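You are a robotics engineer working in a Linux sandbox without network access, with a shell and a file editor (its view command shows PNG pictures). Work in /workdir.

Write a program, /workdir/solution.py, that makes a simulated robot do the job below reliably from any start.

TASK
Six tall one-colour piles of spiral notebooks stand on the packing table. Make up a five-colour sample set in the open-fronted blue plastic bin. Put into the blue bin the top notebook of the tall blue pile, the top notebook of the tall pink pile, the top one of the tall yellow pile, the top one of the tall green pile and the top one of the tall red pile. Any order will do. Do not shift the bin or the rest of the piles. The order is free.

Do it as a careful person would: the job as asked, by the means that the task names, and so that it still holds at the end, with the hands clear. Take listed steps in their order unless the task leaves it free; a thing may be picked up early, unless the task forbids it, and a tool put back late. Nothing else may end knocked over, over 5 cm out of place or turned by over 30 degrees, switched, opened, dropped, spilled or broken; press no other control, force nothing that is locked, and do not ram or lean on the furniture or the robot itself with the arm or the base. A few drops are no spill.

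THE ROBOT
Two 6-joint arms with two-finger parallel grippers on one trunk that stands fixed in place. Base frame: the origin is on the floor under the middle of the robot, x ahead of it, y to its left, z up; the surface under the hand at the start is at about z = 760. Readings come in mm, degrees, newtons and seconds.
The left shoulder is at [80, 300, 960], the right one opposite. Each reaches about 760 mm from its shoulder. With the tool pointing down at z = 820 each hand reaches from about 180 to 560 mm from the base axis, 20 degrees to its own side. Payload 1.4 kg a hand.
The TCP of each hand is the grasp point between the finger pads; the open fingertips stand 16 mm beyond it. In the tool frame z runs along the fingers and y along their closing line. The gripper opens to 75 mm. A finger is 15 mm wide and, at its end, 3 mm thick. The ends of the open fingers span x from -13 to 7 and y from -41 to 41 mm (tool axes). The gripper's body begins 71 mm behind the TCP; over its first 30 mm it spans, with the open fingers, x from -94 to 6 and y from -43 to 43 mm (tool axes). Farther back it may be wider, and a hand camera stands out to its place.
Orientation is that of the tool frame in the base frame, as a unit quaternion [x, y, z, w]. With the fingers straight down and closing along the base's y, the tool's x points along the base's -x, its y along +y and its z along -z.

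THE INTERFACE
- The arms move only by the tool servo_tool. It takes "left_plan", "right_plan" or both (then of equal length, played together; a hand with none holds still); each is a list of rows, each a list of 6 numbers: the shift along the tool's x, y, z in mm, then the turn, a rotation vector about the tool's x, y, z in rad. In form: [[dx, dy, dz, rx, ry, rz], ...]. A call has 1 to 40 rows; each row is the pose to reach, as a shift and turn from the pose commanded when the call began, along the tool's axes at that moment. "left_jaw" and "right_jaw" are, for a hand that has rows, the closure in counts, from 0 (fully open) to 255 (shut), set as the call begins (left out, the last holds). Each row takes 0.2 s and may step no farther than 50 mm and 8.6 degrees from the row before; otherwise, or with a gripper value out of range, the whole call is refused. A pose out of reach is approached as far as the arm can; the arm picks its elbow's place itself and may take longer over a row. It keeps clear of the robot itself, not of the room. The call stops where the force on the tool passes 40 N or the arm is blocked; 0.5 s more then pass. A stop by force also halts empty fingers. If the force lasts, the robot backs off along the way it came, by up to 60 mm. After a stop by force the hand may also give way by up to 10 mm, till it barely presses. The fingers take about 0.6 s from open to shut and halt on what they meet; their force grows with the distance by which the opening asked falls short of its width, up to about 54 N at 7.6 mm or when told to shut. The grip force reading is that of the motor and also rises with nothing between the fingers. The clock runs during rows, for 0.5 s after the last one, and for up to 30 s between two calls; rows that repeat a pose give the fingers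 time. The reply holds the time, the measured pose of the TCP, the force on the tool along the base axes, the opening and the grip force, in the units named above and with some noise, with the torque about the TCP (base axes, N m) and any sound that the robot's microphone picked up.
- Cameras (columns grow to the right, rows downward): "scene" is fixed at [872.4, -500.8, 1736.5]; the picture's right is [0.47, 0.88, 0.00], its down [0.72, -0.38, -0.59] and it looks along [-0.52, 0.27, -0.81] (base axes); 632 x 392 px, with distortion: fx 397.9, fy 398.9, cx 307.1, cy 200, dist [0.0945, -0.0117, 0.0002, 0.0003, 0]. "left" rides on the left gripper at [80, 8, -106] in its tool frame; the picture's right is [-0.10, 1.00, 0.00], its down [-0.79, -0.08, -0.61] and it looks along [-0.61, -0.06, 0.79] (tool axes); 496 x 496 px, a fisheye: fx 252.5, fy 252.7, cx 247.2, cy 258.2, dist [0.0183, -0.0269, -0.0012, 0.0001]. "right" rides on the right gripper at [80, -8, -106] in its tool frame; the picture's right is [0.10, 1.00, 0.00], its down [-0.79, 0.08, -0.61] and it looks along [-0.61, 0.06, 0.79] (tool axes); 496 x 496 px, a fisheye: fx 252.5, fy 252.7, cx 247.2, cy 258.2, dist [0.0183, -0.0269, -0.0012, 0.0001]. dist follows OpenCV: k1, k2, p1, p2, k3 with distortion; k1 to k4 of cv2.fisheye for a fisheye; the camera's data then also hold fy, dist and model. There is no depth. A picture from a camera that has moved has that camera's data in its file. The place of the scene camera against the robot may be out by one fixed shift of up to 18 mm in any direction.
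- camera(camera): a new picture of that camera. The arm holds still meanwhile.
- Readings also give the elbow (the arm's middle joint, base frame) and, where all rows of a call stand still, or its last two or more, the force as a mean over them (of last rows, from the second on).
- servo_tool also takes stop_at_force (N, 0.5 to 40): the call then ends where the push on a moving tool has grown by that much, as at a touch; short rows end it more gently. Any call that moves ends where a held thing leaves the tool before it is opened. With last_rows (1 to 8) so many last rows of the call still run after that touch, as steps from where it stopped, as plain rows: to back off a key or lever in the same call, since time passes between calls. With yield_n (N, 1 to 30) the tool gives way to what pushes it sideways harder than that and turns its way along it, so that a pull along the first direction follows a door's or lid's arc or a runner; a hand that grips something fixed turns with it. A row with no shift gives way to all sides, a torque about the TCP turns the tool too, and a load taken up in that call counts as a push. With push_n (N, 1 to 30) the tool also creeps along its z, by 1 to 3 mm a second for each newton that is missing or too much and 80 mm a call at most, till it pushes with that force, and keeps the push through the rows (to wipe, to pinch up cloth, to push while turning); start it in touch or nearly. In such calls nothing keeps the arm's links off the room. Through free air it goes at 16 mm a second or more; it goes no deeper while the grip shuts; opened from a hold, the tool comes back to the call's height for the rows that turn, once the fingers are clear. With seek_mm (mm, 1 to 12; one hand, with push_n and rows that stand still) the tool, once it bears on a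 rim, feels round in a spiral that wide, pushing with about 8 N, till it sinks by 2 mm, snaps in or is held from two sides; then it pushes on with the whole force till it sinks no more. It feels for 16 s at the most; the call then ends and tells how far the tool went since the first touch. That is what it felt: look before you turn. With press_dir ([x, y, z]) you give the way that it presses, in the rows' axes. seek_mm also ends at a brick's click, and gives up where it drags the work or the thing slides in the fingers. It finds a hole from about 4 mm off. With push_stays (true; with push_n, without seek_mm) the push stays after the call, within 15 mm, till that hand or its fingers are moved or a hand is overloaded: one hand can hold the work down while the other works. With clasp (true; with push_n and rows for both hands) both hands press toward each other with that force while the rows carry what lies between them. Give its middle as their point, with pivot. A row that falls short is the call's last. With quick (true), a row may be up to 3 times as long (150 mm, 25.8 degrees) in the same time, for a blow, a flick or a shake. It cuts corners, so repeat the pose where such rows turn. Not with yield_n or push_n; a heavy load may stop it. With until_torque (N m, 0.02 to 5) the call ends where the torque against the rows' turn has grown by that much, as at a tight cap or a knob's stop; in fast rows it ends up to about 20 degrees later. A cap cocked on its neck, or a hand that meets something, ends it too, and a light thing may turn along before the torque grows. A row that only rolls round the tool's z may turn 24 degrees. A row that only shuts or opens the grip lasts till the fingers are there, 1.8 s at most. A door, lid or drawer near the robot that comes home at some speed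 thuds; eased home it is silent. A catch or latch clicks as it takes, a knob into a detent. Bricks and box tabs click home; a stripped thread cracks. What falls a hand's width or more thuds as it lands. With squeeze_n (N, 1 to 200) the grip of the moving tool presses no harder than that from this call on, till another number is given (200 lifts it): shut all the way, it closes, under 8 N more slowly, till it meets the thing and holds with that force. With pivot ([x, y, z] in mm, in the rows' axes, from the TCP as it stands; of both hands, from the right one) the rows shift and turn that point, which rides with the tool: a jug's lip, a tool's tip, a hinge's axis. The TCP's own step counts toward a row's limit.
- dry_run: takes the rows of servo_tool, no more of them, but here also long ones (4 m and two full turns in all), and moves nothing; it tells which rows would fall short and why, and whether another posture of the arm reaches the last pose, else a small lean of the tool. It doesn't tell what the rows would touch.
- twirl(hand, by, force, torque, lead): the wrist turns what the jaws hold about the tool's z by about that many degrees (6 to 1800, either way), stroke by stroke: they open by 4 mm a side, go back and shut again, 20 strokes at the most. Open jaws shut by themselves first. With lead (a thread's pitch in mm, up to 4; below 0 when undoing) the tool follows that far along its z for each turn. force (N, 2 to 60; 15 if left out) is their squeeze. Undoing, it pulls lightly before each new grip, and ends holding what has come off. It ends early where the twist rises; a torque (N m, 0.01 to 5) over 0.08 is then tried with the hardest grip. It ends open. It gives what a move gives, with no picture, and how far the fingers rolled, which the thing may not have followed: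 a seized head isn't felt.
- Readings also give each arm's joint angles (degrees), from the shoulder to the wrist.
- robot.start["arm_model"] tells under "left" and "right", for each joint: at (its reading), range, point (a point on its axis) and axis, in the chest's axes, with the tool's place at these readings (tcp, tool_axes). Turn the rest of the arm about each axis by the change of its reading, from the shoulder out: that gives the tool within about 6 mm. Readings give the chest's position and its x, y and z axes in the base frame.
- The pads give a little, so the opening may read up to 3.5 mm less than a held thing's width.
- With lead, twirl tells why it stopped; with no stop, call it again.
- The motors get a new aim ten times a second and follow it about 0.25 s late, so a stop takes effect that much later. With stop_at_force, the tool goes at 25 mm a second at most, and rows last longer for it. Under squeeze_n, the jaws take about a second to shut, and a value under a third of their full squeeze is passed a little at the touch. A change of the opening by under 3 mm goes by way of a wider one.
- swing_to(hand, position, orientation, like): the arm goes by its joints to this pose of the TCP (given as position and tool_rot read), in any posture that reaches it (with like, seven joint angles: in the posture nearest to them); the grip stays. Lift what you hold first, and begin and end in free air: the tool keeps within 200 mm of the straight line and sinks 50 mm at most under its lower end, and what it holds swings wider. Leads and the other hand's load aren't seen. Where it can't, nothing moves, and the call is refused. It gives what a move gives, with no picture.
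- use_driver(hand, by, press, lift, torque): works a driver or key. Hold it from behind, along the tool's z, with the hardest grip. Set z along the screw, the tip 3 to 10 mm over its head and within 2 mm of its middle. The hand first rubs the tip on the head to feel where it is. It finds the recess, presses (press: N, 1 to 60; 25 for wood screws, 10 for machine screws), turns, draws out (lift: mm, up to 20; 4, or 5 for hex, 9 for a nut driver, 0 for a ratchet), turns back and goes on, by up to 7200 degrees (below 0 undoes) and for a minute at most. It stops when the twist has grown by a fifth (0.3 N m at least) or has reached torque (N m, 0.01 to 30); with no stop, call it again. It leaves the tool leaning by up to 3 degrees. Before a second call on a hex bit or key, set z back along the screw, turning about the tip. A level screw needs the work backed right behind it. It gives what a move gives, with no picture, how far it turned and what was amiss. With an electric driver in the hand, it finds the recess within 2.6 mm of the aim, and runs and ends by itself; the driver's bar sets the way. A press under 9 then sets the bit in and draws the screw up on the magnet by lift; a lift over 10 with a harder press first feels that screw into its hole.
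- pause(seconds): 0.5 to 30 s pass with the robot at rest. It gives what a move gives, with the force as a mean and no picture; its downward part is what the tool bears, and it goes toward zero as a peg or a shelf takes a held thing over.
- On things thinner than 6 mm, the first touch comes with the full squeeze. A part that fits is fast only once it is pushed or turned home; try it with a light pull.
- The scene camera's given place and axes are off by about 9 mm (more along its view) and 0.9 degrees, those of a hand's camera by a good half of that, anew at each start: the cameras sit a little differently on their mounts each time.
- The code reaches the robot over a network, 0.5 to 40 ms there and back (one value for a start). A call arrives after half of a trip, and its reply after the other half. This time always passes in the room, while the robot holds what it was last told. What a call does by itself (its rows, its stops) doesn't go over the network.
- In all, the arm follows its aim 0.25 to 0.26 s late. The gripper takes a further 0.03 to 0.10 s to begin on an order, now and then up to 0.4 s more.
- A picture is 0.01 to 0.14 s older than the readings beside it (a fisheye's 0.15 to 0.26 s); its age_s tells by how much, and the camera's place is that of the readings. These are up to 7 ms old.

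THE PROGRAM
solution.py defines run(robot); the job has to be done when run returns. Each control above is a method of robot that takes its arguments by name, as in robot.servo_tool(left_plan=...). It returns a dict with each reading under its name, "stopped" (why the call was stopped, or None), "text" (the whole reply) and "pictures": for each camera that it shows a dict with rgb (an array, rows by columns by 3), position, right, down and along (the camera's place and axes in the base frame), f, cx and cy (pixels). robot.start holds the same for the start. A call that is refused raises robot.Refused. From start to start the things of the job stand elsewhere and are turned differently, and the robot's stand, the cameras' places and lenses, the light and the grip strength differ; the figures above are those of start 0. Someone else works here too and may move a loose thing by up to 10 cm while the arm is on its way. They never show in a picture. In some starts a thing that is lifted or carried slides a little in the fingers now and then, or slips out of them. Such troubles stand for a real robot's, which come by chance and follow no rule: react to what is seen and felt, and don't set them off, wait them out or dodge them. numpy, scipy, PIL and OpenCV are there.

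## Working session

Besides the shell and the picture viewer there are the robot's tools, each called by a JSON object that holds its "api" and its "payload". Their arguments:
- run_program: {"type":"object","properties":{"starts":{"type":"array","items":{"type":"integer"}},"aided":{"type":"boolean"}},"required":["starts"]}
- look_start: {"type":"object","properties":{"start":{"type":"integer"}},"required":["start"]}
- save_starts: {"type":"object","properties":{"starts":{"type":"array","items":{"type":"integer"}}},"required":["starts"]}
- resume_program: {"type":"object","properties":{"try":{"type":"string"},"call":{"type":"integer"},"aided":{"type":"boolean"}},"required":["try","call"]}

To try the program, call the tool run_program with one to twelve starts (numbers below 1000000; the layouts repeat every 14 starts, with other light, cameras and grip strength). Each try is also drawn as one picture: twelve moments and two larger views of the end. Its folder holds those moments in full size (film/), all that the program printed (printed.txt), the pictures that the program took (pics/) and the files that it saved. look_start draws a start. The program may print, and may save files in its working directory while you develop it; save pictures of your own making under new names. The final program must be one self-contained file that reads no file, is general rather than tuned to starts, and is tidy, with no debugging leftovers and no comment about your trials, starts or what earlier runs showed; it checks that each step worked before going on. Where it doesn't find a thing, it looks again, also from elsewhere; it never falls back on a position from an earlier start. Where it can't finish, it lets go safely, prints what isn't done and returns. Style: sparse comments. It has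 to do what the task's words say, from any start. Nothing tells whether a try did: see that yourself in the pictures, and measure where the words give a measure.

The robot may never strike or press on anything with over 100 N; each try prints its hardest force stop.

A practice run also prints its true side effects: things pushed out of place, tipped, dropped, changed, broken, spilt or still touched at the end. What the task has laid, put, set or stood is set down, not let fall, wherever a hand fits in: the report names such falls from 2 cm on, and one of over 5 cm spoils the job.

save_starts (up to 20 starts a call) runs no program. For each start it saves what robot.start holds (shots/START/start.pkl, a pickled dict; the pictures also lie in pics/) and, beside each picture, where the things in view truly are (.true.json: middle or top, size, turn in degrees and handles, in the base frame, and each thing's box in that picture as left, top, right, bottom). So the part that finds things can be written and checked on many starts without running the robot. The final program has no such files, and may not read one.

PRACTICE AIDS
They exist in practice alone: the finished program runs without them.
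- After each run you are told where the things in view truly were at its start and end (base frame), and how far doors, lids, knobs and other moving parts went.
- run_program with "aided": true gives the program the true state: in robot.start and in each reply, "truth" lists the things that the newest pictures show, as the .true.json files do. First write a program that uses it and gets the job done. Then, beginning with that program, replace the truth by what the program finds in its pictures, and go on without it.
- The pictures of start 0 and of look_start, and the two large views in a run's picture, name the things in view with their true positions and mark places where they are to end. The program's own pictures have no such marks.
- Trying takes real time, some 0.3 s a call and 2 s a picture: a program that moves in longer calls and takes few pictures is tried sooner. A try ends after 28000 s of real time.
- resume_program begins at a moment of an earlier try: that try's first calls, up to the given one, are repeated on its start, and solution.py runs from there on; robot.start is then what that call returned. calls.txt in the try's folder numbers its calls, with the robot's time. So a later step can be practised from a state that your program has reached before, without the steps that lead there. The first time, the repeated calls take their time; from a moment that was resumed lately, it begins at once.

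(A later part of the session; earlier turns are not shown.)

{"api": "run_program", "payload": {"starts": [115,117,118,119,120,121,122,124,125,126,127,128], "aided": true}}

```text
start 115: the program ran to its end; ended at 262 s after 155 calls; force stops 0; side effects: none; picture: runs/018_start115/film.png
truly, at the start (base frame, mm): spiral notebook middle [715.0, -75.0, 906.0], turned 90.0 degrees; parts bin middle [399.0, 61.0, 822.0], turned -113.0 degrees; spiral notebook middle [720.0, 28.0, 906.0], turned 90.0 degrees; spiral notebook middle [715.0, 142.0, 896.0], turned 90.0 degrees; spiral notebook middle [719.0, 372.0, 924.0], turned 90.0 degrees; spiral notebook middle [714.0, 262.0, 916.0], turned 90.0 degrees; far ear of the mailer box flap middle [572.0, -299.0, 826.0], turned to 0.0 degrees (shut 95.0, open 0.0); mailer box flap middle [681.0, -295.0, 826.0], turned to 0.1 degrees (shut 100.0, open 0.0); wrapped exercise book pack middle [696.0, -382.0, 854.0], turned -68.0 degrees; exercise book middle [688.0, -407.0, 832.0], turned -70.0 degrees; notebook cover middle [714.0, 267.0, 919.0], turned to -0.0 degrees (shut 0.0, open 185.0); notebook cover middle [719.0, 376.0, 928.0], turned to -0.0 degrees (shut 0.0, open 185.0); spiral notebook middle [732.0, 278.0, 896.0], turned -90.0 degrees; notebook cover middle [732.0, 273.0, 900.0], turned to -0.0 degrees (shut 0.0, open 185.0); mailer box lid middle [696.0, -451.0, 826.0], turned to -0.0 degrees (shut 0.0, open 170.0); stiff spiral notebook middle [733.0, 277.0, 878.0], turned -88.0 degrees
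truly, at the end (base frame, mm): spiral notebook middle [412.0, 29.0, 769.0], turned 71.0 degrees; parts bin middle [399.0, 61.0, 822.0], turned -113.0 degrees; spiral notebook middle [436.0, 29.0, 791.0], turned 69.0 degrees; spiral notebook middle [449.0, 66.0, 805.0], turned 63.0 degrees; spiral notebook middle [451.0, 62.0, 795.0], turned 70.0 degrees; far ear of the mailer box flap middle [572.0, -299.0, 826.0], turned to 0.0 degrees (shut 95.0, open 0.0); wrapped exercise book pack middle [696.0, -382.0, 854.0], turned -68.0 degrees; exercise book middle [688.0, -407.0, 832.0], turned -70.0 degrees; mailer box lid middle [696.0, -451.0, 826.0], turned to -0.0 degrees (shut 0.0, open 170.0); binding coil middle [689.0, 658.0, 886.0], turned -176.0 degrees; notebook cover middle [744.0, 373.0, 918.0], turned to -0.0 degrees (shut 0.0, open 185.0); spiral notebook middle [744.0, 385.0, 905.0], turned -94.0 degrees; spiral notebook middle [743.0, 369.0, 913.0], turned 86.0 degrees; mailer box flap middle [681.0, -295.0, 826.0], turned to 0.1 degrees (shut 100.0, open 0.0); stiff spiral notebook middle [743.0, 369.0, 896.0], turned 88.0 degrees; binding coil middle [704.0, 659.0, 886.0], turned -176.0 degrees
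truly, parts that move: far ear of the mailer box flap turns from 95 (shut) to 0 (open) degrees: 0 at the start, 0 to 0 on the way, 0 at the end; mailer box flap turns from 100 (shut) to 0 (open) degrees: 0.1 at the start, 0.1 to 0.1 on the way, 0.1 at the end; notebook cover turns from 0 (shut) to 185 (open) degrees: -0 at the start, -0 to -0 on the way, -0 at the end; notebook cover turns from 0 (shut) to 185 (open) degrees: -0 at the start, -0 to -0 on the way, -0 at the end; notebook cover turns from 0 (shut) to 185 (open) degrees: -0 at the start, -0 to -0 on the way, -0 at the end; mailer box lid turns from 0 (shut) to 170 (open) degrees: -0 at the start, -0 to -0 on the way, -0 at the end; notebook cover turns from 0 (shut) to 185 (open) degrees: -0 at the start, -0 to -0 on the way, -0 at the end; notebook cover turns from 0 (shut) to 185 (open) degrees: -0 at the start, -0 to -0 on the way, -0 at the end
blue: the right arm stopped in row 6 (right hand): the held thing left the tool; the commanded pose is now the measured one
yellow: the left arm stopped in row 8 (left hand): the held thing left the tool; the commanded pose is now the measured one
All five notebooks lie in the bin.

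start 117: the program ran to its end; ended at 248 s after 154 calls; force stops 0; side effects: none; picture: runs/018_start117/film.png
truly, at the start (base frame, mm): spiral notebook middle [765.0, -25.0, 906.0], turned 90.0 degrees; parts bin middle [434.0, 160.0, 822.0], turned -89.0 degrees; spiral notebook middle [770.0, 78.0, 906.0], turned 90.0 degrees; spiral notebook middle [765.0, 192.0, 896.0], turned 90.0 degrees; spiral notebook middle [769.0, 422.0, 924.0], turned 90.0 degrees; spiral notebook middle [764.0, 312.0, 916.0], turned 90.0 degrees; far ear of the mailer box flap middle [622.0, -249.0, 826.0], turned to 0.0 degrees (shut 95.0, open 0.0); mailer box flap middle [731.0, -245.0, 826.0], turned to 0.1 degrees (shut 100.0, open 0.0); exercise book middle [738.0, -357.0, 832.0], turned -70.0 degrees; wrapped exercise book pack middle [746.0, -332.0, 854.0], turned -68.0 degrees; notebook cover middle [764.0, 317.0, 919.0], turned to -0.0 degrees (shut 0.0, open 185.0); mailer box lid middle [746.0, -401.0, 826.0], turned to -0.0 degrees (shut 0.0, open 170.0); mailer box middle [746.0, -398.0, 792.0], turned 95.0 degrees; notebook cover middle [765.0, 196.0, 900.0], turned to -0.0 degrees (shut 0.0, open 185.0); notebook cover middle [782.0, 323.0, 900.0], turned to -0.0 degrees (shut 0.0, open 185.0); spiral notebook middle [782.0, 328.0, 896.0], turned -90.0 degrees
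truly, at the end (base frame, mm): spiral notebook middle [479.0, 146.0, 769.0], turned 94.0 degrees; parts bin middle [434.0, 160.0, 822.0], turned -89.0 degrees; spiral notebook middle [475.0, 174.0, 788.0], turned 85.0 degrees; spiral notebook middle [476.0, 178.0, 807.0], turned 87.0 degrees; notebook cover middle [476.0, 184.0, 811.0], turned to -0.0 degrees (shut 0.0, open 185.0); notebook cover middle [479.0, 188.0, 800.0], turned to -0.0 degrees (shut 0.0, open 185.0); notebook cover middle [476.0, 179.0, 792.0], turned to -0.0 degrees (shut 0.0, open 185.0); far ear of the mailer box flap middle [622.0, -249.0, 826.0], turned to 0.0 degrees (shut 95.0, open 0.0); notebook cover middle [479.0, 151.0, 773.0], turned to -0.0 degrees (shut 0.0, open 185.0)
truly, parts that move: far ear of the mailer box flap turns from 95 (shut) to 0 (open) degrees: 0 at the start, 0 to 0 on the way, 0 at the end; mailer box flap turns from 100 (shut) to 0 (open) degrees: 0.1 at the start, 0.1 to 0.1 on the way, 0.1 at the end; notebook cover turns from 0 (shut) to 185 (open) degrees: -0 at the start, -0 to -0 on the way, -0 at the end; mailer box lid turns from 0 (shut) to 170 (open) degrees: -0 at the start, -0 to -0 on the way, -0 at the end; notebook cover turns from 0 (shut) to 185 (open) degrees: -0 at the start, -0 to -0 on the way, -0 at the end; notebook cover turns from 0 (shut) to 185 (open) degrees: -0 at the start, -0 to -0 on the way, -0 at the end; notebook cover turns from 0 (shut) to 185 (open) degrees: -0 at the start, -0 to -0 on the way, -0 at the end; notebook cover turns from 0 (shut) to 185 (open) degrees: -0 at the start, -0 to -0 on the way, -0 at the end
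All five notebooks lie in the bin.

start 118: the program ran to its end; ended at 255 s after 153 calls; force stops 0; side effects: none; picture: runs/018_start118/film.png
truly, at the start (base frame, mm): spiral notebook middle [715.0, -75.0, 906.0], turned 90.0 degrees; parts bin middle [418.0, 184.0, 822.0], turned -33.0 degrees; spiral notebook middle [720.0, 28.0, 906.0], turned 90.0 degrees; spiral notebook middle [715.0, 142.0, 896.0], turned 90.0 degrees; spiral notebook middle [719.0, 372.0, 924.0], turned 90.0 degrees; spiral notebook middle [714.0, 262.0, 916.0], turned 90.0 degrees; far ear of the mailer box flap middle [572.0, -299.0, 826.0], turned to 0.0 degrees (shut 95.0, open 0.0); mailer box flap middle [681.0, -295.0, 826.0], turned to 0.1 degrees (shut 100.0, open 0.0); wrapped exercise book pack middle [696.0, -382.0, 854.0], turned -68.0 degrees; exercise book middle [688.0, -407.0, 832.0], turned -70.0 degrees; notebook cover middle [714.0, 267.0, 919.0], turned to -0.0 degrees (shut 0.0, open 185.0); notebook cover middle [719.0, 376.0, 928.0], turned to -0.0 degrees (shut 0.0, open 185.0); spiral notebook middle [732.0, 278.0, 896.0], turned -90.0 degrees; notebook cover middle [732.0, 273.0, 900.0], turned to -0.0 degrees (shut 0.0, open 185.0); stiff spiral notebook middle [733.0, 277.0, 878.0], turned -88.0 degrees; mailer box lid middle [696.0, -451.0, 826.0], turned to -0.0 degrees (shut 0.0, open 170.0)
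truly, at the end (base frame, mm): spiral notebook middle [428.0, 232.0, 769.0], turned 145.0 degrees; parts bin middle [418.0, 184.0, 822.0], turned -33.0 degrees; spiral notebook middle [432.0, 226.0, 779.0], turned 145.0 degrees; spiral notebook middle [444.0, 225.0, 790.0], turned 147.0 degrees; spiral notebook middle [443.0, 224.0, 810.0], turned 147.0 degrees; spiral notebook middle [432.0, 231.0, 798.0], turned 145.0 degrees; notebook cover middle [438.0, 227.0, 813.0], turned to -0.0 degrees (shut 0.0, open 185.0); notebook cover middle [427.0, 234.0, 802.0], turned to -0.0 degrees (shut 0.0, open 185.0); notebook cover middle [440.0, 228.0, 793.0], turned to -0.0 degrees (shut 0.0, open 185.0); far ear of the mailer box flap middle [572.0, -299.0, 826.0], turned to 0.0 degrees (shut 95.0, open 0.0); notebook cover middle [428.0, 229.0, 783.0], turned to -0.0 degrees (shut 0.0, open 185.0); exercise book middle [688.0, -407.0, 832.0], turned -70.0 degrees; wrapped exercise book pack middle [696.0, -382.0, 854.0], turned -68.0 degrees; mailer box lid middle [696.0, -451.0, 826.0], turned to -0.0 degrees (shut 0.0, open 170.0); binding coil middle [689.0, 658.0, 886.0], turned -176.0 degrees; notebook cover middle [744.0, 373.0, 918.0], turned to -0.0 degrees (shut 0.0, open 185.0)
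truly, parts that move: far ear of the mailer box flap turns from 95 (shut) to 0 (open) degrees: 0 at the start, 0 to 0 on the way, 0 at the end; mailer box flap turns from 100 (shut) to 0 (open) degrees: 0.1 at the start, 0.1 to 0.1 on the way, 0.1 at the end; notebook cover turns from 0 (shut) to 185 (open) degrees: -0 at the start, -0 to -0 on the way, -0 at the end; notebook cover turns from 0 (shut) to 185 (open) degrees: -0 at the start, -0 to -0 on the way, -0 at the end; notebook cover turns from 0 (shut) to 185 (open) degrees: -0 at the start, -0 to -0 on the way, -0 at the end; mailer box lid turns from 0 (shut) to 170 (open) degrees: -0 at the start, -0 to -0 on the way, -0 at the end; notebook cover turns from 0 (shut) to 185 (open) degrees: -0 at the start, -0 to -0 on the way, -0 at the end; notebook cover turns from 0 (shut) to 185 (open) degrees: -0 at the start, -0 to -0 on the way, -0 at the end
All five notebooks lie in the bin.

start 119: the program ran to its end; ended at 285 s after 161 calls; force stops 0; side effects: none; picture: runs/018_start119/film.png
truly, at the start (base frame, mm): spiral notebook middle [715.0, -25.0, 906.0], turned 90.0 degrees; parts bin middle [457.0, 362.0, 822.0], turned 100.0 degrees; spiral notebook middle [720.0, 78.0, 906.0], turned 90.0 degrees; spiral notebook middle [715.0, 192.0, 896.0], turned 90.0 degrees; spiral notebook middle [719.0, 422.0, 924.0], turned 90.0 degrees; spiral notebook middle [714.0, 312.0, 916.0], turned 90.0 degrees; far ear of the mailer box flap middle [572.0, -249.0, 826.0], turned to 0.0 degrees (shut 95.0, open 0.0); mailer box flap middle [681.0, -245.0, 826.0], turned to 0.1 degrees (shut 100.0, open 0.0); exercise book middle [688.0, -357.0, 832.0], turned -70.0 degrees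; wrapped exercise book pack middle [696.0, -332.0, 854.0], turned -68.0 degrees; notebook cover middle [714.0, 317.0, 919.0], turned to -0.0 degrees (shut 0.0, open 185.0); mailer box lid middle [696.0, -401.0, 826.0], turned to -0.0 degrees (shut 0.0, open 170.0); mailer box middle [696.0, -398.0, 792.0], turned 95.0 degrees; notebook cover middle [715.0, 196.0, 900.0], turned to -0.0 degrees (shut 0.0, open 185.0); notebook cover middle [732.0, 323.0, 900.0], turned to -0.0 degrees (shut 0.0, open 185.0); spiral notebook middle [732.0, 328.0, 896.0], turned -90.0 degrees
truly, at the end (base frame, mm): parts bin middle [457.0, 362.0, 822.0], turned 100.0 degrees; spiral notebook middle [744.0, 170.0, 895.0], turned 94.0 degrees; notebook cover middle [497.0, 399.0, 802.0], turned to -0.0 degrees (shut 0.0, open 185.0); far ear of the mailer box flap middle [572.0, -249.0, 826.0], turned to 0.0 degrees (shut 95.0, open 0.0); notebook cover middle [744.0, 423.0, 918.0], turned to -0.0 degrees (shut 0.0, open 185.0); spiral notebook middle [743.0, 419.0, 913.0], turned 86.0 degrees; notebook cover middle [744.0, 431.0, 909.0], turned to -0.0 degrees (shut 0.0, open 185.0); spiral notebook middle [744.0, 436.0, 905.0], turned -94.0 degrees; exercise book middle [688.0, -357.0, 832.0], turned -70.0 degrees; mailer box lid middle [696.0, -401.0, 826.0], turned to -0.0 degrees (shut 0.0, open 170.0); stiff spiral notebook middle [743.0, 419.0, 896.0], turned 88.0 degrees; wrapped exercise book pack middle [696.0, -332.0, 854.0], turned -68.0 degrees; stiff spiral notebook middle [746.0, 435.0, 888.0], turned -94.0 degrees; spiral notebook middle [732.0, 328.0, 896.0], turned -90.0 degrees; notebook cover middle [732.0, 324.0, 900.0], turned to -0.0 degrees (shut 0.0, open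 185.0); stiff spiral notebook middle [744.0, 435.0, 870.0], turned -92.0 degrees
truly, parts that move: far ear of the mailer box flap turns from 95 (shut) to 0 (open) degrees: 0 at the start, 0 to 0 on the way, 0 at the end; mailer box flap turns from 100 (shut) to 0 (open) degrees: 0.1 at the start, 0.1 to 0.1 on the way, 0.1 at the end; notebook cover turns from 0 (shut) to 185 (open) degrees: -0 at the start, -0 to -0 on the way, -0 at the end; mailer box lid turns from 0 (shut) to 170 (open) degrees: -0 at the start, -0 to -0 on the way, -0 at the end; notebook cover turns from 0 (shut) to 185 (open) degrees: -0 at the start, -0 to -0 on the way, -0 at the end; notebook cover turns from 0 (shut) to 185 (open) degrees: -0 at the start, -0 to -0 on the way, -0 at the end; notebook cover turns from 0 (shut) to 185 (open) degrees: -0 at the start, -0 to -0 on the way, -0 at the end; notebook cover turns from 0 (shut) to 185 (open) degrees: -0 at the start, -0 to -0 on the way, -0 at the end
yellow: lost sight of the notebook
yellow: the left arm stopped in row 5 (left hand): the arm was blocked (hand on something outside); the commanded pose is now the measured one
yellow: the fingers missed the notebook
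Not seen in the bin: yellow

start 120: the program ran to its end; ended at 236 s after 146 calls; force stops 0; side effects: none; picture: runs/018_start120/film.png
truly, at the start (base frame, mm): spiral notebook middle [715.0, -75.0, 906.0], turned 90.0 degrees; parts bin middle [390.0, 99.0, 822.0], turned -45.0 degrees; spiral notebook middle [720.0, 28.0, 906.0], turned 90.0 degrees; spiral notebook middle [715.0, 142.0, 896.0], turned 90.0 degrees; spiral notebook middle [719.0, 372.0, 924.0], turned 90.0 degrees; spiral notebook middle [714.0, 262.0, 916.0], turned 90.0 degrees; far ear of the mailer box flap middle [572.0, -299.0, 826.0], turned to 0.0 degrees (shut 95.0, open 0.0); mailer box flap middle [681.0, -295.0, 826.0], turned to 0.1 degrees (shut 100.0, open 0.0); wrapped exercise book pack middle [696.0, -382.0, 854.0], turned -68.0 degrees; exercise book middle [688.0, -407.0, 832.0], turned -70.0 degrees; notebook cover middle [714.0, 267.0, 919.0], turned to -0.0 degrees (shut 0.0, open 185.0); notebook cover middle [719.0, 376.0, 928.0], turned to -0.0 degrees (shut 0.0, open 185.0); spiral notebook middle [732.0, 278.0, 896.0], turned -90.0 degrees; notebook cover middle [732.0, 273.0, 900.0], turned to -0.0 degrees (shut 0.0, open 185.0); stiff spiral notebook middle [733.0, 277.0, 878.0], turned -88.0 degrees; stiff spiral notebook middle [736.0, 277.0, 861.0], turned -90.0 degrees
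truly, at the end (base frame, mm): parts bin middle [390.0, 99.0, 822.0], turned -45.0 degrees; spiral notebook middle [421.0, 136.0, 811.0], turned 135.0 degrees; far ear of the mailer box flap middle [572.0, -299.0, 826.0], turned to 0.0 degrees (shut 95.0, open 0.0); notebook cover middle [402.0, 153.0, 802.0], turned to -0.0 degrees (shut 0.0, open 185.0); notebook cover middle [418.0, 140.0, 815.0], turned to -0.0 degrees (shut 0.0, open 185.0); notebook cover middle [406.0, 149.0, 783.0], turned to -0.0 degrees (shut 0.0, open 185.0); exercise book middle [688.0, -407.0, 832.0], turned -70.0 degrees; wrapped exercise book pack middle [696.0, -382.0, 854.0], turned -68.0 degrees; mailer box lid middle [696.0, -451.0, 826.0], turned to -0.0 degrees (shut 0.0, open 170.0); notebook cover middle [744.0, 373.0, 918.0], turned to -0.0 degrees (shut 0.0, open 185.0); notebook cover middle [744.0, 380.0, 909.0], turned to -0.0 degrees (shut 0.0, open 185.0); spiral notebook middle [744.0, 385.0, 905.0], turned -94.0 degrees; binding coil middle [689.0, 658.0, 886.0], turned -176.0 degrees; spiral notebook middle [743.0, 368.0, 913.0], turned 86.0 degrees; stiff spiral notebook middle [743.0, 369.0, 896.0], turned 88.0 degrees; stiff spiral notebook middle [746.0, 385.0, 888.0], turned -94.0 degrees
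truly, parts that move: far ear of the mailer box flap turns from 95 (shut) to 0 (open) degrees: 0 at the start, 0 to 0 on the way, 0 at the end; mailer box flap turns from 100 (shut) to 0 (open) degrees: 0.1 at the start, 0.1 to 0.1 on the way, 0.1 at the end; notebook cover turns from 0 (shut) to 185 (open) degrees: -0 at the start, -0 to -0 on the way, -0 at the end; notebook cover turns from 0 (shut) to 185 (open) degrees: -0 at the start, -0 to -0 on the way, -0 at the end; notebook cover turns from 0 (shut) to 185 (open) degrees: -0 at the start, -0 to -0 on the way, -0 at the end; mailer box lid turns from 0 (shut) to 170 (open) degrees: -0 at the start, -0 to -0 on the way, -0 at the end; notebook cover turns from 0 (shut) to 185 (open) degrees: -0 at the start, -0 to -0 on the way, -0 at the end; notebook cover turns from 0 (shut) to 185 (open) degrees: -0 at the start, -0 to -0 on the way, -0 at the end
All five notebooks lie in the bin.

start 121: the program ran to its end; ended at 254 s after 152 calls; force stops 0; side effects: none; picture: runs/018_start121/film.png
truly, at the start (base frame, mm): spiral notebook middle [715.0, -125.0, 906.0], turned 90.0 degrees; parts bin middle [392.0, 56.0, 822.0], turned 175.0 degrees; spiral notebook middle [720.0, -22.0, 906.0], turned 90.0 degrees; spiral notebook middle [715.0, 92.0, 896.0], turned 90.0 degrees; spiral notebook middle [719.0, 322.0, 924.0], turned 90.0 degrees; spiral notebook middle [714.0, 212.0, 916.0], turned 90.0 degrees; far ear of the mailer box flap middle [572.0, -349.0, 826.0], turned to 0.0 degrees (shut 95.0, open 0.0); mailer box flap middle [681.0, -345.0, 826.0], turned to 0.1 degrees (shut 100.0, open 0.0); notebook cover middle [719.0, 326.0, 928.0], turned to -0.0 degrees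 (shut 0.0, open 185.0); wrapped exercise book pack middle [696.0, -432.0, 854.0], turned -68.0 degrees; notebook cover middle [714.0, 217.0, 919.0], turned to -0.0 degrees (shut 0.0, open 185.0); exercise book middle [688.0, -457.0, 832.0], turned -70.0 degrees; spiral notebook middle [732.0, 228.0, 896.0], turned -90.0 degrees; stiff spiral notebook middle [733.0, 227.0, 878.0], turned -88.0 degrees; notebook cover middle [732.0, 223.0, 900.0], turned to -0.0 degrees (shut 0.0, open 185.0); stiff spiral notebook middle [736.0, 227.0, 861.0], turned -90.0 degrees
truly, at the end (base frame, mm): parts bin middle [392.0, 56.0, 822.0], turned 175.0 degrees; spiral notebook middle [384.0, 95.0, 789.0], turned 168.0 degrees; spiral notebook middle [377.0, 5.0, 803.0], turned -6.0 degrees; spiral notebook middle [386.0, 9.0, 794.0], turned 4.0 degrees; far ear of the mailer box flap middle [572.0, -349.0, 826.0], turned to 0.0 degrees (shut 95.0, open 0.0); wrapped exercise book pack middle [696.0, -432.0, 854.0], turned -68.0 degrees; binding coil middle [689.0, 608.0, 886.0], turned -176.0 degrees; exercise book middle [688.0, -457.0, 832.0], turned -70.0 degrees; mailer box lid middle [696.0, -501.0, 826.0], turned to -0.0 degrees (shut 0.0, open 170.0); binding coil middle [704.0, 609.0, 886.0], turned -176.0 degrees; mailer box flap middle [681.0, -345.0, 826.0], turned to 0.1 degrees (shut 100.0, open 0.0); notebook cover middle [771.0, 453.0, 944.0], turned to -0.0 degrees (shut 0.0, open 185.0); spiral notebook middle [771.0, 448.0, 940.0], turned 84.0 degrees; ream of copy paper middle [699.0, 617.0, 842.0], turned 93.0 degrees; notebook cover middle [744.0, 323.0, 918.0], turned to -0.0 degrees (shut 0.0, open 185.0); spiral notebook middle [744.0, 335.0, 905.0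], turned -94.0 degrees
truly, parts that move: far ear of the mailer box flap turns from 95 (shut) to 0 (open) degrees: 0 at the start, 0 to 0 on the way, 0 at the end; mailer box flap turns from 100 (shut) to 0 (open) degrees: 0.1 at the start, 0.1 to 0.1 on the way, 0.1 at the end; notebook cover turns from 0 (shut) to 185 (open) degrees: -0 at the start, -0 to -0 on the way, -0 at the end; notebook cover turns from 0 (shut) to 185 (open) degrees: -0 at the start, -0 to -0 on the way, -0 at the end; notebook cover turns from 0 (shut) to 185 (open) degrees: -0 at the start, -0 to -0 on the way, -0 at the end; notebook cover turns from 0 (shut) to 185 (open) degrees: -0 at the start, -0 to -0 on the way, -0 at the end; mailer box lid turns from 0 (shut) to 170 (open) degrees: -0 at the start, -0 to -0 on the way, -0 at the end; notebook cover turns from 0 (shut) to 185 (open) degrees: -0 at the start, -0 to -0 on the way, -0 at the end
All five notebooks lie in the bin.

start 122: the program ran to its end; ended at 25 s after 9 calls; force stops 0; side effects: none; picture: runs/018_start122/film.png
truly, at the start (base frame, mm): spiral notebook middle [417.0, -523.0, 906.0], turned 45.0 degrees; parts bin middle [344.0, -140.0, 822.0], turned 109.0 degrees; spiral notebook middle [494.0, -454.0, 906.0], turned 45.0 degrees; spiral notebook middle [570.0, -370.0, 896.0], turned 45.0 degrees; spiral notebook middle [736.0, -210.0, 924.0], turned 45.0 degrees; spiral notebook middle [654.0, -284.0, 916.0], turned 45.0 degrees; far ear of the mailer box flap middle [158.0, -581.0, 826.0], turned to 0.0 degrees (shut 95.0, open 0.0); mailer box flap middle [238.0, -655.0, 826.0], turned to 0.1 degrees (shut 100.0, open 0.0); wrapped exercise book pack middle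 [187.0, -727.0, 854.0], turned -113.0 degrees; exercise book middle [163.0, -739.0, 832.0], turned -115.0 degrees; mailer box lid middle [138.0, -776.0, 826.0], turned to -0.0 degrees (shut 0.0, open 170.0); mailer box middle [140.0, -774.0, 792.0], turned 50.0 degrees; notebook cover middle [420.0, -520.0, 910.0], turned to -0.0 degrees (shut 0.0, open 185.0); spiral notebook middle [432.0, -547.0, 895.0], turned 55.0 degrees; stiff spiral notebook middle [435.0, -545.0, 878.0], turned 55.0 degrees; notebook cover middle [434.0, -543.0, 900.0], turned to -0.0 degrees (shut 0.0, open 185.0)
truly, at the end (base frame, mm): spiral notebook middle [417.0, -523.0, 906.0], turned 45.0 degrees; parts bin middle [344.0, -140.0, 822.0], turned 109.0 degrees; spiral notebook middle [494.0, -454.0, 906.0], turned 45.0 degrees; spiral notebook middle [570.0, -370.0, 896.0], turned 45.0 degrees; spiral notebook middle [736.0, -210.0, 924.0], turned 45.0 degrees; spiral notebook middle [654.0, -284.0, 916.0], turned 45.0 degrees; notebook cover middle [420.0, -520.0, 910.0], turned to -0.0 degrees (shut 0.0, open 185.0); notebook cover middle [434.0, -543.0, 900.0], turned to -0.0 degrees (shut 0.0, open 185.0); spiral notebook middle [432.0, -547.0, 895.0], turned 55.0 degrees; notebook cover middle [441.0, -537.0, 891.0], turned to -0.0 degrees (shut 0.0, open 185.0); spiral notebook middle [444.0, -533.0, 887.0], turned -123.0 degrees; notebook cover middle [497.0, -450.0, 910.0], turned to -0.0 degrees (shut 0.0, open 185.0); stiff spiral notebook middle [435.0, -545.0, 878.0], turned 55.0 degrees; stiff spiral notebook middle [446.0, -532.0, 870.0], turned -124.0 degrees; stiff spiral notebook middle [438.0, -545.0, 861.0], turned 55.0 degrees; spiral notebook middle [513.0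, -468.0, 896.0], turned 50.0 degrees
truly, parts that move: far ear of the mailer box flap turns from 95 (shut) to 0 (open) degrees: 0 at the start, 0 to 0 on the way, 0 at the end; mailer box flap turns from 100 (shut) to 0 (open) degrees: 0.1 at the start, 0.1 to 0.1 on the way, 0.1 at the end; mailer box lid turns from 0 (shut) to 170 (open) degrees: -0 at the start, -0 to -0 on the way, -0 at the end; notebook cover turns from 0 (shut) to 185 (open) degrees: -0 at the start, -0 to -0 on the way, -0 at the end; notebook cover turns from 0 (shut) to 185 (open) degrees: -0 at the start, -0 to -0 on the way, -0 at the end; notebook cover turns from 0 (shut) to 185 (open) degrees: -0 at the start, -0 to -0 on the way, -0 at the end; notebook cover turns from 0 (shut) to 185 (open) degrees: -0 at the start, -0 to -0 on the way, -0 at the end; notebook cover turns from 0 (shut) to 185 (open) degrees: -0 at the start, -0 to -0 on the way, -0 at the end
blue: no arm reaches both the notebook and the bin
pink: no arm reaches both the notebook and the bin
yellow: no arm reaches both the notebook and the bin
green: no arm reaches both the notebook and the bin
red: no arm reaches both the notebook and the bin
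blue: no arm reaches both the notebook and the bin
pink: no arm reaches both the notebook and the bin
yellow: no arm reaches both the notebook and the bin
green: no arm reaches both the notebook and the bin
red: no arm reaches both the notebook and the bin
blue: no arm reaches both the notebook and the bin
pink: no arm reaches both the notebook and the bin
yellow: no arm reaches both the notebook and the bin
green: no arm reaches both the notebook and the bin
red: no arm reaches both the notebook and the bin
Not seen in the bin: blue, pink, yellow, green, red

start 124: the program ran to its end; ended at 261 s after 148 calls; force stops 0; side effects: none; picture: runs/018_start124/film.png
truly, at the start (base frame, mm): spiral notebook middle [715.0, -175.0, 906.0], turned 90.0 degrees; parts bin middle [374.0, -140.0, 822.0], turned -173.0 degrees; spiral notebook middle [720.0, -72.0, 906.0], turned 90.0 degrees; spiral notebook middle [715.0, 42.0, 896.0], turned 90.0 degrees; spiral notebook middle [719.0, 272.0, 924.0], turned 90.0 degrees; spiral notebook middle [714.0, 162.0, 916.0], turned 90.0 degrees; far ear of the mailer box flap middle [572.0, -399.0, 826.0], turned to 0.0 degrees (shut 95.0, open 0.0); mailer box flap middle [681.0, -395.0, 826.0], turned to 0.1 degrees (shut 100.0, open 0.0); notebook cover middle [715.0, -170.0, 910.0], turned to -0.0 degrees (shut 0.0, open 185.0); wrapped exercise book pack middle [696.0, -482.0, 854.0], turned -68.0 degrees; spiral notebook middle [742.0, -181.0, 895.0], turned 100.0 degrees; stiff spiral notebook middle [743.0, -178.0, 878.0], turned 100.0 degrees; notebook cover middle [741.0, -177.0, 900.0], turned to -0.0 degrees (shut 0.0, open 185.0); stiff spiral notebook middle [745.0, -176.0,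 861.0], turned 100.0 degrees; notebook cover middle [741.0, -168.0, 891.0], turned to -0.0 degrees (shut 0.0, open 185.0); stiff spiral notebook middle [746.0, -174.0, 843.0], turned 98.0 degrees
truly, at the end (base frame, mm): parts bin middle [374.0, -140.0, 822.0], turned -173.0 degrees; spiral notebook middle [358.0, -101.0, 779.0], turned -179.0 degrees; spiral notebook middle [349.0, -100.0, 789.0], turned -179.0 degrees; spiral notebook middle [369.0, -192.0, 802.0], turned 7.0 degrees; spiral notebook middle [375.0, -187.0, 792.0], turned 16.0 degrees; far ear of the mailer box flap middle [572.0, -399.0, 826.0], turned to 0.0 degrees (shut 95.0, open 0.0); notebook cover middle [374.0, -193.0, 806.0], turned to -0.0 degrees (shut 0.0, open 185.0); notebook cover middle [380.0, -187.0, 797.0], turned to -0.0 degrees (shut 0.0, open 185.0); wrapped exercise book pack middle [696.0, -482.0, 854.0], turned -68.0 degrees; exercise book middle [688.0, -507.0, 832.0], turned -70.0 degrees; mailer box flap middle [681.0, -395.0, 826.0], turned to 0.1 degrees (shut 100.0, open 0.0); mailer box lid middle [696.0, -551.0, 826.0], turned to -0.0 degrees (shut 0.0, open 170.0); notebook cover middle [344.0, -100.0, 792.0], turned to -0.0 degrees (shut 0.0, open 185.0); notebook cover middle [771.0, 403.0, 944.0], turned to -0.0 degrees (shut 0.0, open 185.0); notebook cover middle [353.0, -101.0, 783.0], turned to -0.0 degrees (shut 0.0, open 185.0); spiral notebook middle [771.0, 398.0, 940.0], turned 84.0 degrees
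truly, parts that move: far ear of the mailer box flap turns from 95 (shut) to 0 (open) degrees: 0 at the start, 0 to 0 on the way, 0 at the end; mailer box flap turns from 100 (shut) to 0 (open) degrees: 0.1 at the start, 0.1 to 0.1 on the way, 0.1 at the end; notebook cover turns from 0 (shut) to 185 (open) degrees: -0 at the start, -0 to -0 on the way, -0 at the end; notebook cover turns from 0 (shut) to 185 (open) degrees: -0 at the start, -0 to -0 on the way, -0 at the end; notebook cover turns from 0 (shut) to 185 (open) degrees: -0 at the start, -0 to -0 on the way, -0 at the end; mailer box lid turns from 0 (shut) to 170 (open) degrees: -0 at the start, -0 to -0 on the way, -0 at the end; notebook cover turns from 0 (shut) to 185 (open) degrees: -0 at the start, -0 to -0 on the way, -0 at the end; notebook cover turns from 0 (shut) to 185 (open) degrees: -0 at the start, -0 to -0 on the way, -0 at the end
All five notebooks lie in the bin.

start 125: the program ran to its end; ended at 225 s after 149 calls; force stops 0; side effects: none; picture: runs/018_start125/film.png
truly, at the start (base frame, mm): spiral notebook middle [488.0, -594.0, 906.0], turned 45.0 degrees; parts bin middle [530.0, -47.0, 822.0], turned -133.0 degrees; spiral notebook middle [564.0, -525.0, 906.0], turned 45.0 degrees; spiral notebook middle [641.0, -441.0, 896.0], turned 45.0 degrees; spiral notebook middle [806.0, -281.0, 924.0], turned 45.0 degrees; spiral notebook middle [725.0, -355.0, 916.0], turned 45.0 degrees; far ear of the mailer box flap middle [228.0, -652.0, 826.0], turned to 0.0 degrees (shut 95.0, open 0.0); mailer box flap middle [309.0, -725.0, 826.0], turned to 0.1 degrees (shut 100.0, open 0.0); wrapped exercise book pack middle [257.0, -798.0, 854.0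], turned -113.0 degrees; exercise book middle [234.0, -810.0, 832.0], turned -115.0 degrees; mailer box lid middle [209.0, -847.0, 826.0], turned to -0.0 degrees (shut 0.0, open 170.0); mailer box middle [211.0, -844.0, 792.0], turned 50.0 degrees; near ear of the mailer box flap middle [396.0, -790.0, 826.0], turned to 0.0 degrees (shut 95.0, open 0.0); notebook cover middle [491.0, -591.0, 910.0], turned to -0.0 degrees (shut 0.0, open 185.0); spiral notebook middle [502.0, -618.0, 895.0], turned 55.0 degrees; notebook cover middle [505.0, -614.0, 900.0], turned to -0.0 degrees (shut 0.0, open 185.0)
truly, at the end (base frame, mm): parts bin middle [530.0, -47.0, 822.0], turned -133.0 degrees; spiral notebook middle [556.0, -84.0, 791.0], turned 51.0 degrees; spiral notebook middle [576.0, -55.0, 805.0], turned 51.0 degrees; spiral notebook middle [563.0, -73.0, 799.0], turned 54.0 degrees; notebook cover middle [505.0, -614.0, 900.0], turned to -0.0 degrees (shut 0.0, open 185.0); spiral notebook middle [502.0, -618.0, 896.0], turned 55.0 degrees; notebook cover middle [512.0, -608.0, 891.0], turned to -0.0 degrees (shut 0.0, open 185.0); spiral notebook middle [514.0, -604.0, 887.0], turned -123.0 degrees; stiff spiral notebook middle [505.0, -616.0, 878.0], turned 55.0 degrees; stiff spiral notebook middle [516.0, -603.0, 870.0], turned -124.0 degrees; stiff spiral notebook middle [508.0, -616.0, 861.0], turned 55.0 degrees; spiral notebook middle [584.0, -540.0, 896.0], turned 50.0 degrees; notebook cover middle [587.0, -536.0, 900.0], turned to -0.0 degrees (shut 0.0, open 185.0); stiff spiral notebook middle [519.0, -603.0, 852.0], turned -125.0 degrees; notebook cover middle [589.0, -529.0, 891.0], turned to -0.0 degrees (shut 0.0, open 185.0); spiral notebook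 middle [592.0, -526.0, 887.0], turned -130.0 degrees
truly, parts that move: far ear of the mailer box flap turns from 95 (shut) to 0 (open) degrees: 0 at the start, 0 to 0 on the way, 0 at the end; mailer box flap turns from 100 (shut) to 0 (open) degrees: 0.1 at the start, 0.1 to 0.1 on the way, 0.1 at the end; mailer box lid turns from 0 (shut) to 170 (open) degrees: -0 at the start, -0 to -0 on the way, -0 at the end; near ear of the mailer box flap turns from 95 (shut) to 0 (open) degrees: 0 at the start, 0 to 0 on the way, 0 at the end; notebook cover turns from 0 (shut) to 185 (open) degrees: -0 at the start, -0 to -0 on the way, -0 at the end; notebook cover turns from 0 (shut) to 185 (open) degrees: -0 at the start, -0 to -0 on the way, -0 at the end; notebook cover turns from 0 (shut) to 185 (open) degrees: -0 at the start, -0 to -0 on the way, -0 at the end; notebook cover turns from 0 (shut) to 185 (open) degrees: -0 at the start, -0 to -0 on the way, -0 at the end
All five notebooks lie in the bin.

start 126: the program ran to its end; ended at 263 s after 152 calls; force stops 0; side effects: none; picture: runs/018_start126/film.png
truly, at the start (base frame, mm): spiral notebook middle [417.0, -523.0, 906.0], turned 45.0 degrees; parts bin middle [425.0, 8.0, 822.0], turned -159.0 degrees; spiral notebook middle [494.0, -454.0, 906.0], turned 45.0 degrees; spiral notebook middle [570.0, -370.0, 896.0], turned 45.0 degrees; spiral notebook middle [736.0, -210.0, 924.0], turned 45.0 degrees; spiral notebook middle [654.0, -284.0, 916.0], turned 45.0 degrees; far ear of the mailer box flap middle [158.0, -581.0, 826.0], turned to 0.0 degrees (shut 95.0, open 0.0); mailer box flap middle [238.0, -655.0, 826.0], turned to 0.1 degrees (shut 100.0, open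 0.0); wrapped exercise book pack middle [187.0, -727.0, 854.0], turned -113.0 degrees; exercise book middle [163.0, -739.0, 832.0], turned -115.0 degrees; notebook cover middle [420.0, -520.0, 910.0], turned to -0.0 degrees (shut 0.0, open 185.0); near ear of the mailer box flap middle [325.0, -719.0, 826.0], turned to 0.0 degrees (shut 95.0, open 0.0); mailer box lid middle [138.0, -776.0, 826.0], turned to -0.0 degrees (shut 0.0, open 170.0); spiral notebook middle [432.0, -547.0, 895.0], turned 55.0 degrees; stiff spiral notebook middle [435.0, -545.0, 878.0], turned 55.0 degrees; notebook cover middle [434.0, -543.0, 900.0], turned to -0.0 degrees (shut 0.0, open 185.0)
truly, at the end (base frame, mm): parts bin middle [425.0, 8.0, 822.0], turned -159.0 degrees; spiral notebook middle [408.0, 40.0, 790.0], turned 3.0 degrees; spiral notebook middle [413.0, 54.0, 810.0], turned 23.0 degrees; spiral notebook middle [402.0, 34.0, 800.0], turned 3.0 degrees; notebook cover middle [434.0, -544.0, 900.0], turned to -0.0 degrees (shut 0.0, open 185.0); spiral notebook middle [431.0, -547.0, 896.0], turned 55.0 degrees; notebook cover middle [441.0, -537.0, 891.0], turned to -0.0 degrees (shut 0.0, open 185.0); spiral notebook middle [443.0, -533.0, 887.0], turned -123.0 degrees; stiff spiral notebook middle [434.0, -546.0, 878.0], turned 55.0 degrees; stiff spiral notebook middle [446.0, -532.0, 870.0], turned -124.0 degrees; spiral notebook middle [513.0, -469.0, 896.0], turned 50.0 degrees; notebook cover middle [516.0, -465.0, 900.0], turned to -0.0 degrees (shut 0.0, open 185.0); stiff spiral notebook middle [438.0, -545.0, 861.0], turned 55.0 degrees; notebook cover middle [518.0, -459.0, 891.0], turned to -0.0 degrees (shut 0.0, open 185.0); stiff spiral notebook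 middle [449.0, -532.0, 852.0], turned -125.0 degrees; stiff spiral notebook middle [514.0, -468.0, 878.0], turned 51.0 degrees
truly, parts that move: far ear of the mailer box flap turns from 95 (shut) to 0 (open) degrees: 0 at the start, 0 to 0 on the way, 0 at the end; mailer box flap turns from 100 (shut) to 0 (open) degrees: 0.1 at the start, 0.1 to 0.1 on the way, 0.1 at the end; notebook cover turns from 0 (shut) to 185 (open) degrees: -0 at the start, -0 to -0 on the way, -0 at the end; near ear of the mailer box flap turns from 95 (shut) to 0 (open) degrees: 0 at the start, 0 to 0 on the way, 0 at the end; mailer box lid turns from 0 (shut) to 170 (open) degrees: -0 at the start, -0 to -0 on the way, -0 at the end; notebook cover turns from 0 (shut) to 185 (open) degrees: -0 at the start, -0 to -0 on the way, -0 at the end; notebook cover turns from 0 (shut) to 185 (open) degrees: -0 at the start, -0 to -0 on the way, -0 at the end; notebook cover turns from 0 (shut) to 185 (open) degrees: -0 at the start, -0 to -0 on the way, -0 at the end
All five notebooks lie in the bin.

start 127: the program ran to its end; ended at 268 s after 161 calls; force stops 0; side effects: none; picture: runs/018_start127/film.png
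truly, at the start (base frame, mm): spiral notebook middle [715.0, -175.0, 906.0], turned 90.0 degrees; parts bin middle [321.0, -118.0, 822.0], turned 180.0 degrees; spiral notebook middle [720.0, -72.0, 906.0], turned 90.0 degrees; spiral notebook middle [715.0, 42.0, 896.0], turned 90.0 degrees; spiral notebook middle [719.0, 272.0, 924.0], turned 90.0 degrees; spiral notebook middle [714.0, 162.0, 916.0], turned 90.0 degrees; far ear of the mailer box flap middle [572.0, -399.0, 826.0], turned to 0.0 degrees (shut 95.0, open 0.0); mailer box flap middle [681.0, -395.0, 826.0], turned to 0.1 degrees (shut 100.0, open 0.0); notebook cover middle [719.0, 276.0, 928.0], turned to -0.0 degrees (shut 0.0, open 185.0); notebook cover middle [714.0, 167.0, 919.0], turned to -0.0 degrees (shut 0.0, open 185.0); stiff spiral notebook middle [744.0, 286.0, 870.0], turned -92.0 degrees; stiff spiral notebook middle [743.0, 270.0, 896.0], turned 88.0 degrees; notebook cover middle [715.0, -170.0, 910.0], turned to -0.0 degrees (shut 0.0, open 185.0); spiral notebook middle [744.0, 286.0, 905.0], turned -94.0 degrees; notebook cover middle [744.0, 281.0, 909.0], turned to -0.0 degrees (shut 0.0, open 185.0); spiral notebook middle [743.0, 269.0, 913.0], turned 86.0 degrees
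truly, at the end (base frame, mm): parts bin middle [321.0, -118.0, 822.0], turned 179.0 degrees; spiral notebook middle [306.0, -78.0, 789.0], turned 175.0 degrees; spiral notebook middle [311.0, -168.0, 803.0], turned -2.0 degrees; spiral notebook middle [314.0, -165.0, 793.0], turned 7.0 degrees; far ear of the mailer box flap middle [572.0, -399.0, 826.0], turned to 0.0 degrees (shut 95.0, open 0.0); notebook cover middle [316.0, -170.0, 806.0], turned to -0.0 degrees (shut 0.0, open 185.0); notebook cover middle [318.0, -165.0, 797.0], turned to -0.0 degrees (shut 0.0, open 185.0); wrapped exercise book pack middle [696.0, -482.0, 854.0], turned -68.0 degrees; exercise book middle [688.0, -507.0, 832.0], turned -70.0 degrees; mailer box flap middle [681.0, -395.0, 826.0], turned to 0.1 degrees (shut 100.0, open 0.0); copy paper box middle [699.0, 567.0, 844.0], turned 93.0 degrees; mailer box lid middle [696.0, -551.0, 826.0], turned to -0.0 degrees (shut 0.0, open 170.0); notebook cover middle [771.0, 403.0, 944.0], turned to -0.0 degrees (shut 0.0, open 185.0); spiral notebook middle [771.0, 398.0, 940.0], turned 84.0 degrees; notebook cover middle [770.0, 402.0, 926.0], turned to -0.0 degrees (shut 0.0, open 185.0); spiral notebook middle [773.0, 413.0, 931.0], turned -96.0 degrees
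truly, parts that move: far ear of the mailer box flap turns from 95 (shut) to 0 (open) degrees: 0 at the start, 0 to 0 on the way, 0 at the end; mailer box flap turns from 100 (shut) to 0 (open) degrees: 0.1 at the start, 0.1 to 0.1 on the way, 0.1 at the end; notebook cover turns from 0 (shut) to 185 (open) degrees: -0 at the start, -0 to -0 on the way, -0 at the end; notebook cover turns from 0 (shut) to 185 (open) degrees: -0 at the start, -0 to -0 on the way, -0 at the end; notebook cover turns from 0 (shut) to 185 (open) degrees: -0 at the start, -0 to -0 on the way, -0 at the end; notebook cover turns from 0 (shut) to 185 (open) degrees: -0 at the start, -0 to -0 on the way, -0 at the end; notebook cover turns from 0 (shut) to 185 (open) degrees: -0 at the start, -0 to -0 on the way, -0 at the end; notebook cover turns from 0 (shut) to 185 (open) degrees: -0 at the start, -0 to -0 on the way, -0 at the end
yellow: the right arm stopped in row 8 (right hand): the held thing left the tool; the commanded pose is now the measured one
All five notebooks lie in the bin.

start 128: the program ran to its end; ended at 242 s after 161 calls; force stops 0; side effects: none; picture: runs/018_start128/film.png
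truly, at the start (base frame, mm): spiral notebook middle [417.0, -594.0, 906.0], turned 45.0 degrees; parts bin middle [492.0, -18.0, 822.0], turned -145.0 degrees; spiral notebook middle [494.0, -525.0, 906.0], turned 45.0 degrees; spiral notebook middle [570.0, -441.0, 896.0], turned 45.0 degrees; spiral notebook middle [736.0, -281.0, 924.0], turned 45.0 degrees; spiral notebook middle [654.0, -355.0, 916.0], turned 45.0 degrees; far ear of the mailer box flap middle [158.0, -652.0, 826.0], turned to 0.0 degrees (shut 95.0, open 0.0); mailer box flap middle [238.0, -725.0, 826.0], turned to 0.1 degrees (shut 100.0, open 0.0); wrapped exercise book pack middle [187.0, -798.0, 854.0], turned -113.0 degrees; exercise book middle [163.0, -810.0, 832.0], turned -115.0 degrees; near ear of the mailer box flap middle [325.0, -790.0, 826.0], turned to 0.0 degrees (shut 95.0, open 0.0); mailer box lid middle [138.0, -847.0, 826.0], turned to -0.0 degrees (shut 0.0, open 170.0); mailer box middle [140.0, -844.0, 792.0], turned 50.0 degrees; notebook cover middle [420.0, -591.0, 910.0], turned to -0.0 degrees (shut 0.0, open 185.0); spiral notebook middle [432.0, -618.0, 895.0], turned 55.0 degrees; stiff spiral notebook middle [435.0, -616.0, 878.0], turned 55.0 degrees
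truly, at the end (base frame, mm): parts bin middle [493.0, -19.0, 822.0], turned -145.0 degrees; spiral notebook middle [539.0, -42.0, 788.0], turned 38.0 degrees; spiral notebook middle [538.0, -39.0, 809.0], turned 38.0 degrees; spiral notebook middle [531.0, -39.0, 799.0], turned 44.0 degrees; notebook cover middle [434.0, -614.0, 900.0], turned to -0.0 degrees (shut 0.0, open 185.0); notebook cover middle [441.0, -608.0, 891.0], turned to -0.0 degrees (shut 0.0, open 185.0); spiral notebook middle [431.0, -618.0, 896.0], turned 55.0 degrees; spiral notebook middle [443.0, -604.0, 887.0], turned -123.0 degrees; notebook cover middle [516.0, -536.0, 900.0], turned to -0.0 degrees (shut 0.0, open 185.0); spiral notebook middle [513.0, -539.0, 896.0], turned 50.0 degrees; notebook cover middle [518.0, -529.0, 891.0], turned to -0.0 degrees (shut 0.0, open 185.0); stiff spiral notebook middle [434.0, -616.0, 878.0], turned 55.0 degrees; stiff spiral notebook middle [446.0, -603.0, 870.0], turned -124.0 degrees; spiral notebook middle [521.0, -526.0, 888.0], turned -130.0 degrees; stiff spiral notebook middle [514.0, -539.0, 878.0], turned 51.0 degrees; stiff spiral notebook middle [438.0, -616.0, 861.0], turned 55.0 degrees
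truly, parts that move: far ear of the mailer box flap turns from 95 (shut) to 0 (open) degrees: 0 at the start, 0 to 0 on the way, 0 at the end; mailer box flap turns from 100 (shut) to 0 (open) degrees: 0.1 at the start, 0.1 to 0.1 on the way, 0.1 at the end; near ear of the mailer box flap turns from 95 (shut) to 0 (open) degrees: 0 at the start, 0 to 0 on the way, 0 at the end; mailer box lid turns from 0 (shut) to 170 (open) degrees: -0 at the start, -0 to -0 on the way, -0 at the end; notebook cover turns from 0 (shut) to 185 (open) degrees: -0 at the start, -0 to -0 on the way, -0 at the end; notebook cover turns from 0 (shut) to 185 (open) degrees: -0 at the start, -0 to -0 on the way, -0 at the end; notebook cover turns from 0 (shut) to 185 (open) degrees: -0 at the start, -0 to -0 on the way, -0 at the end; notebook cover turns from 0 (shut) to 185 (open) degrees: -0 at the start, -0 to -0 on the way, -0 at the end
All five notebooks lie in the bin.
```

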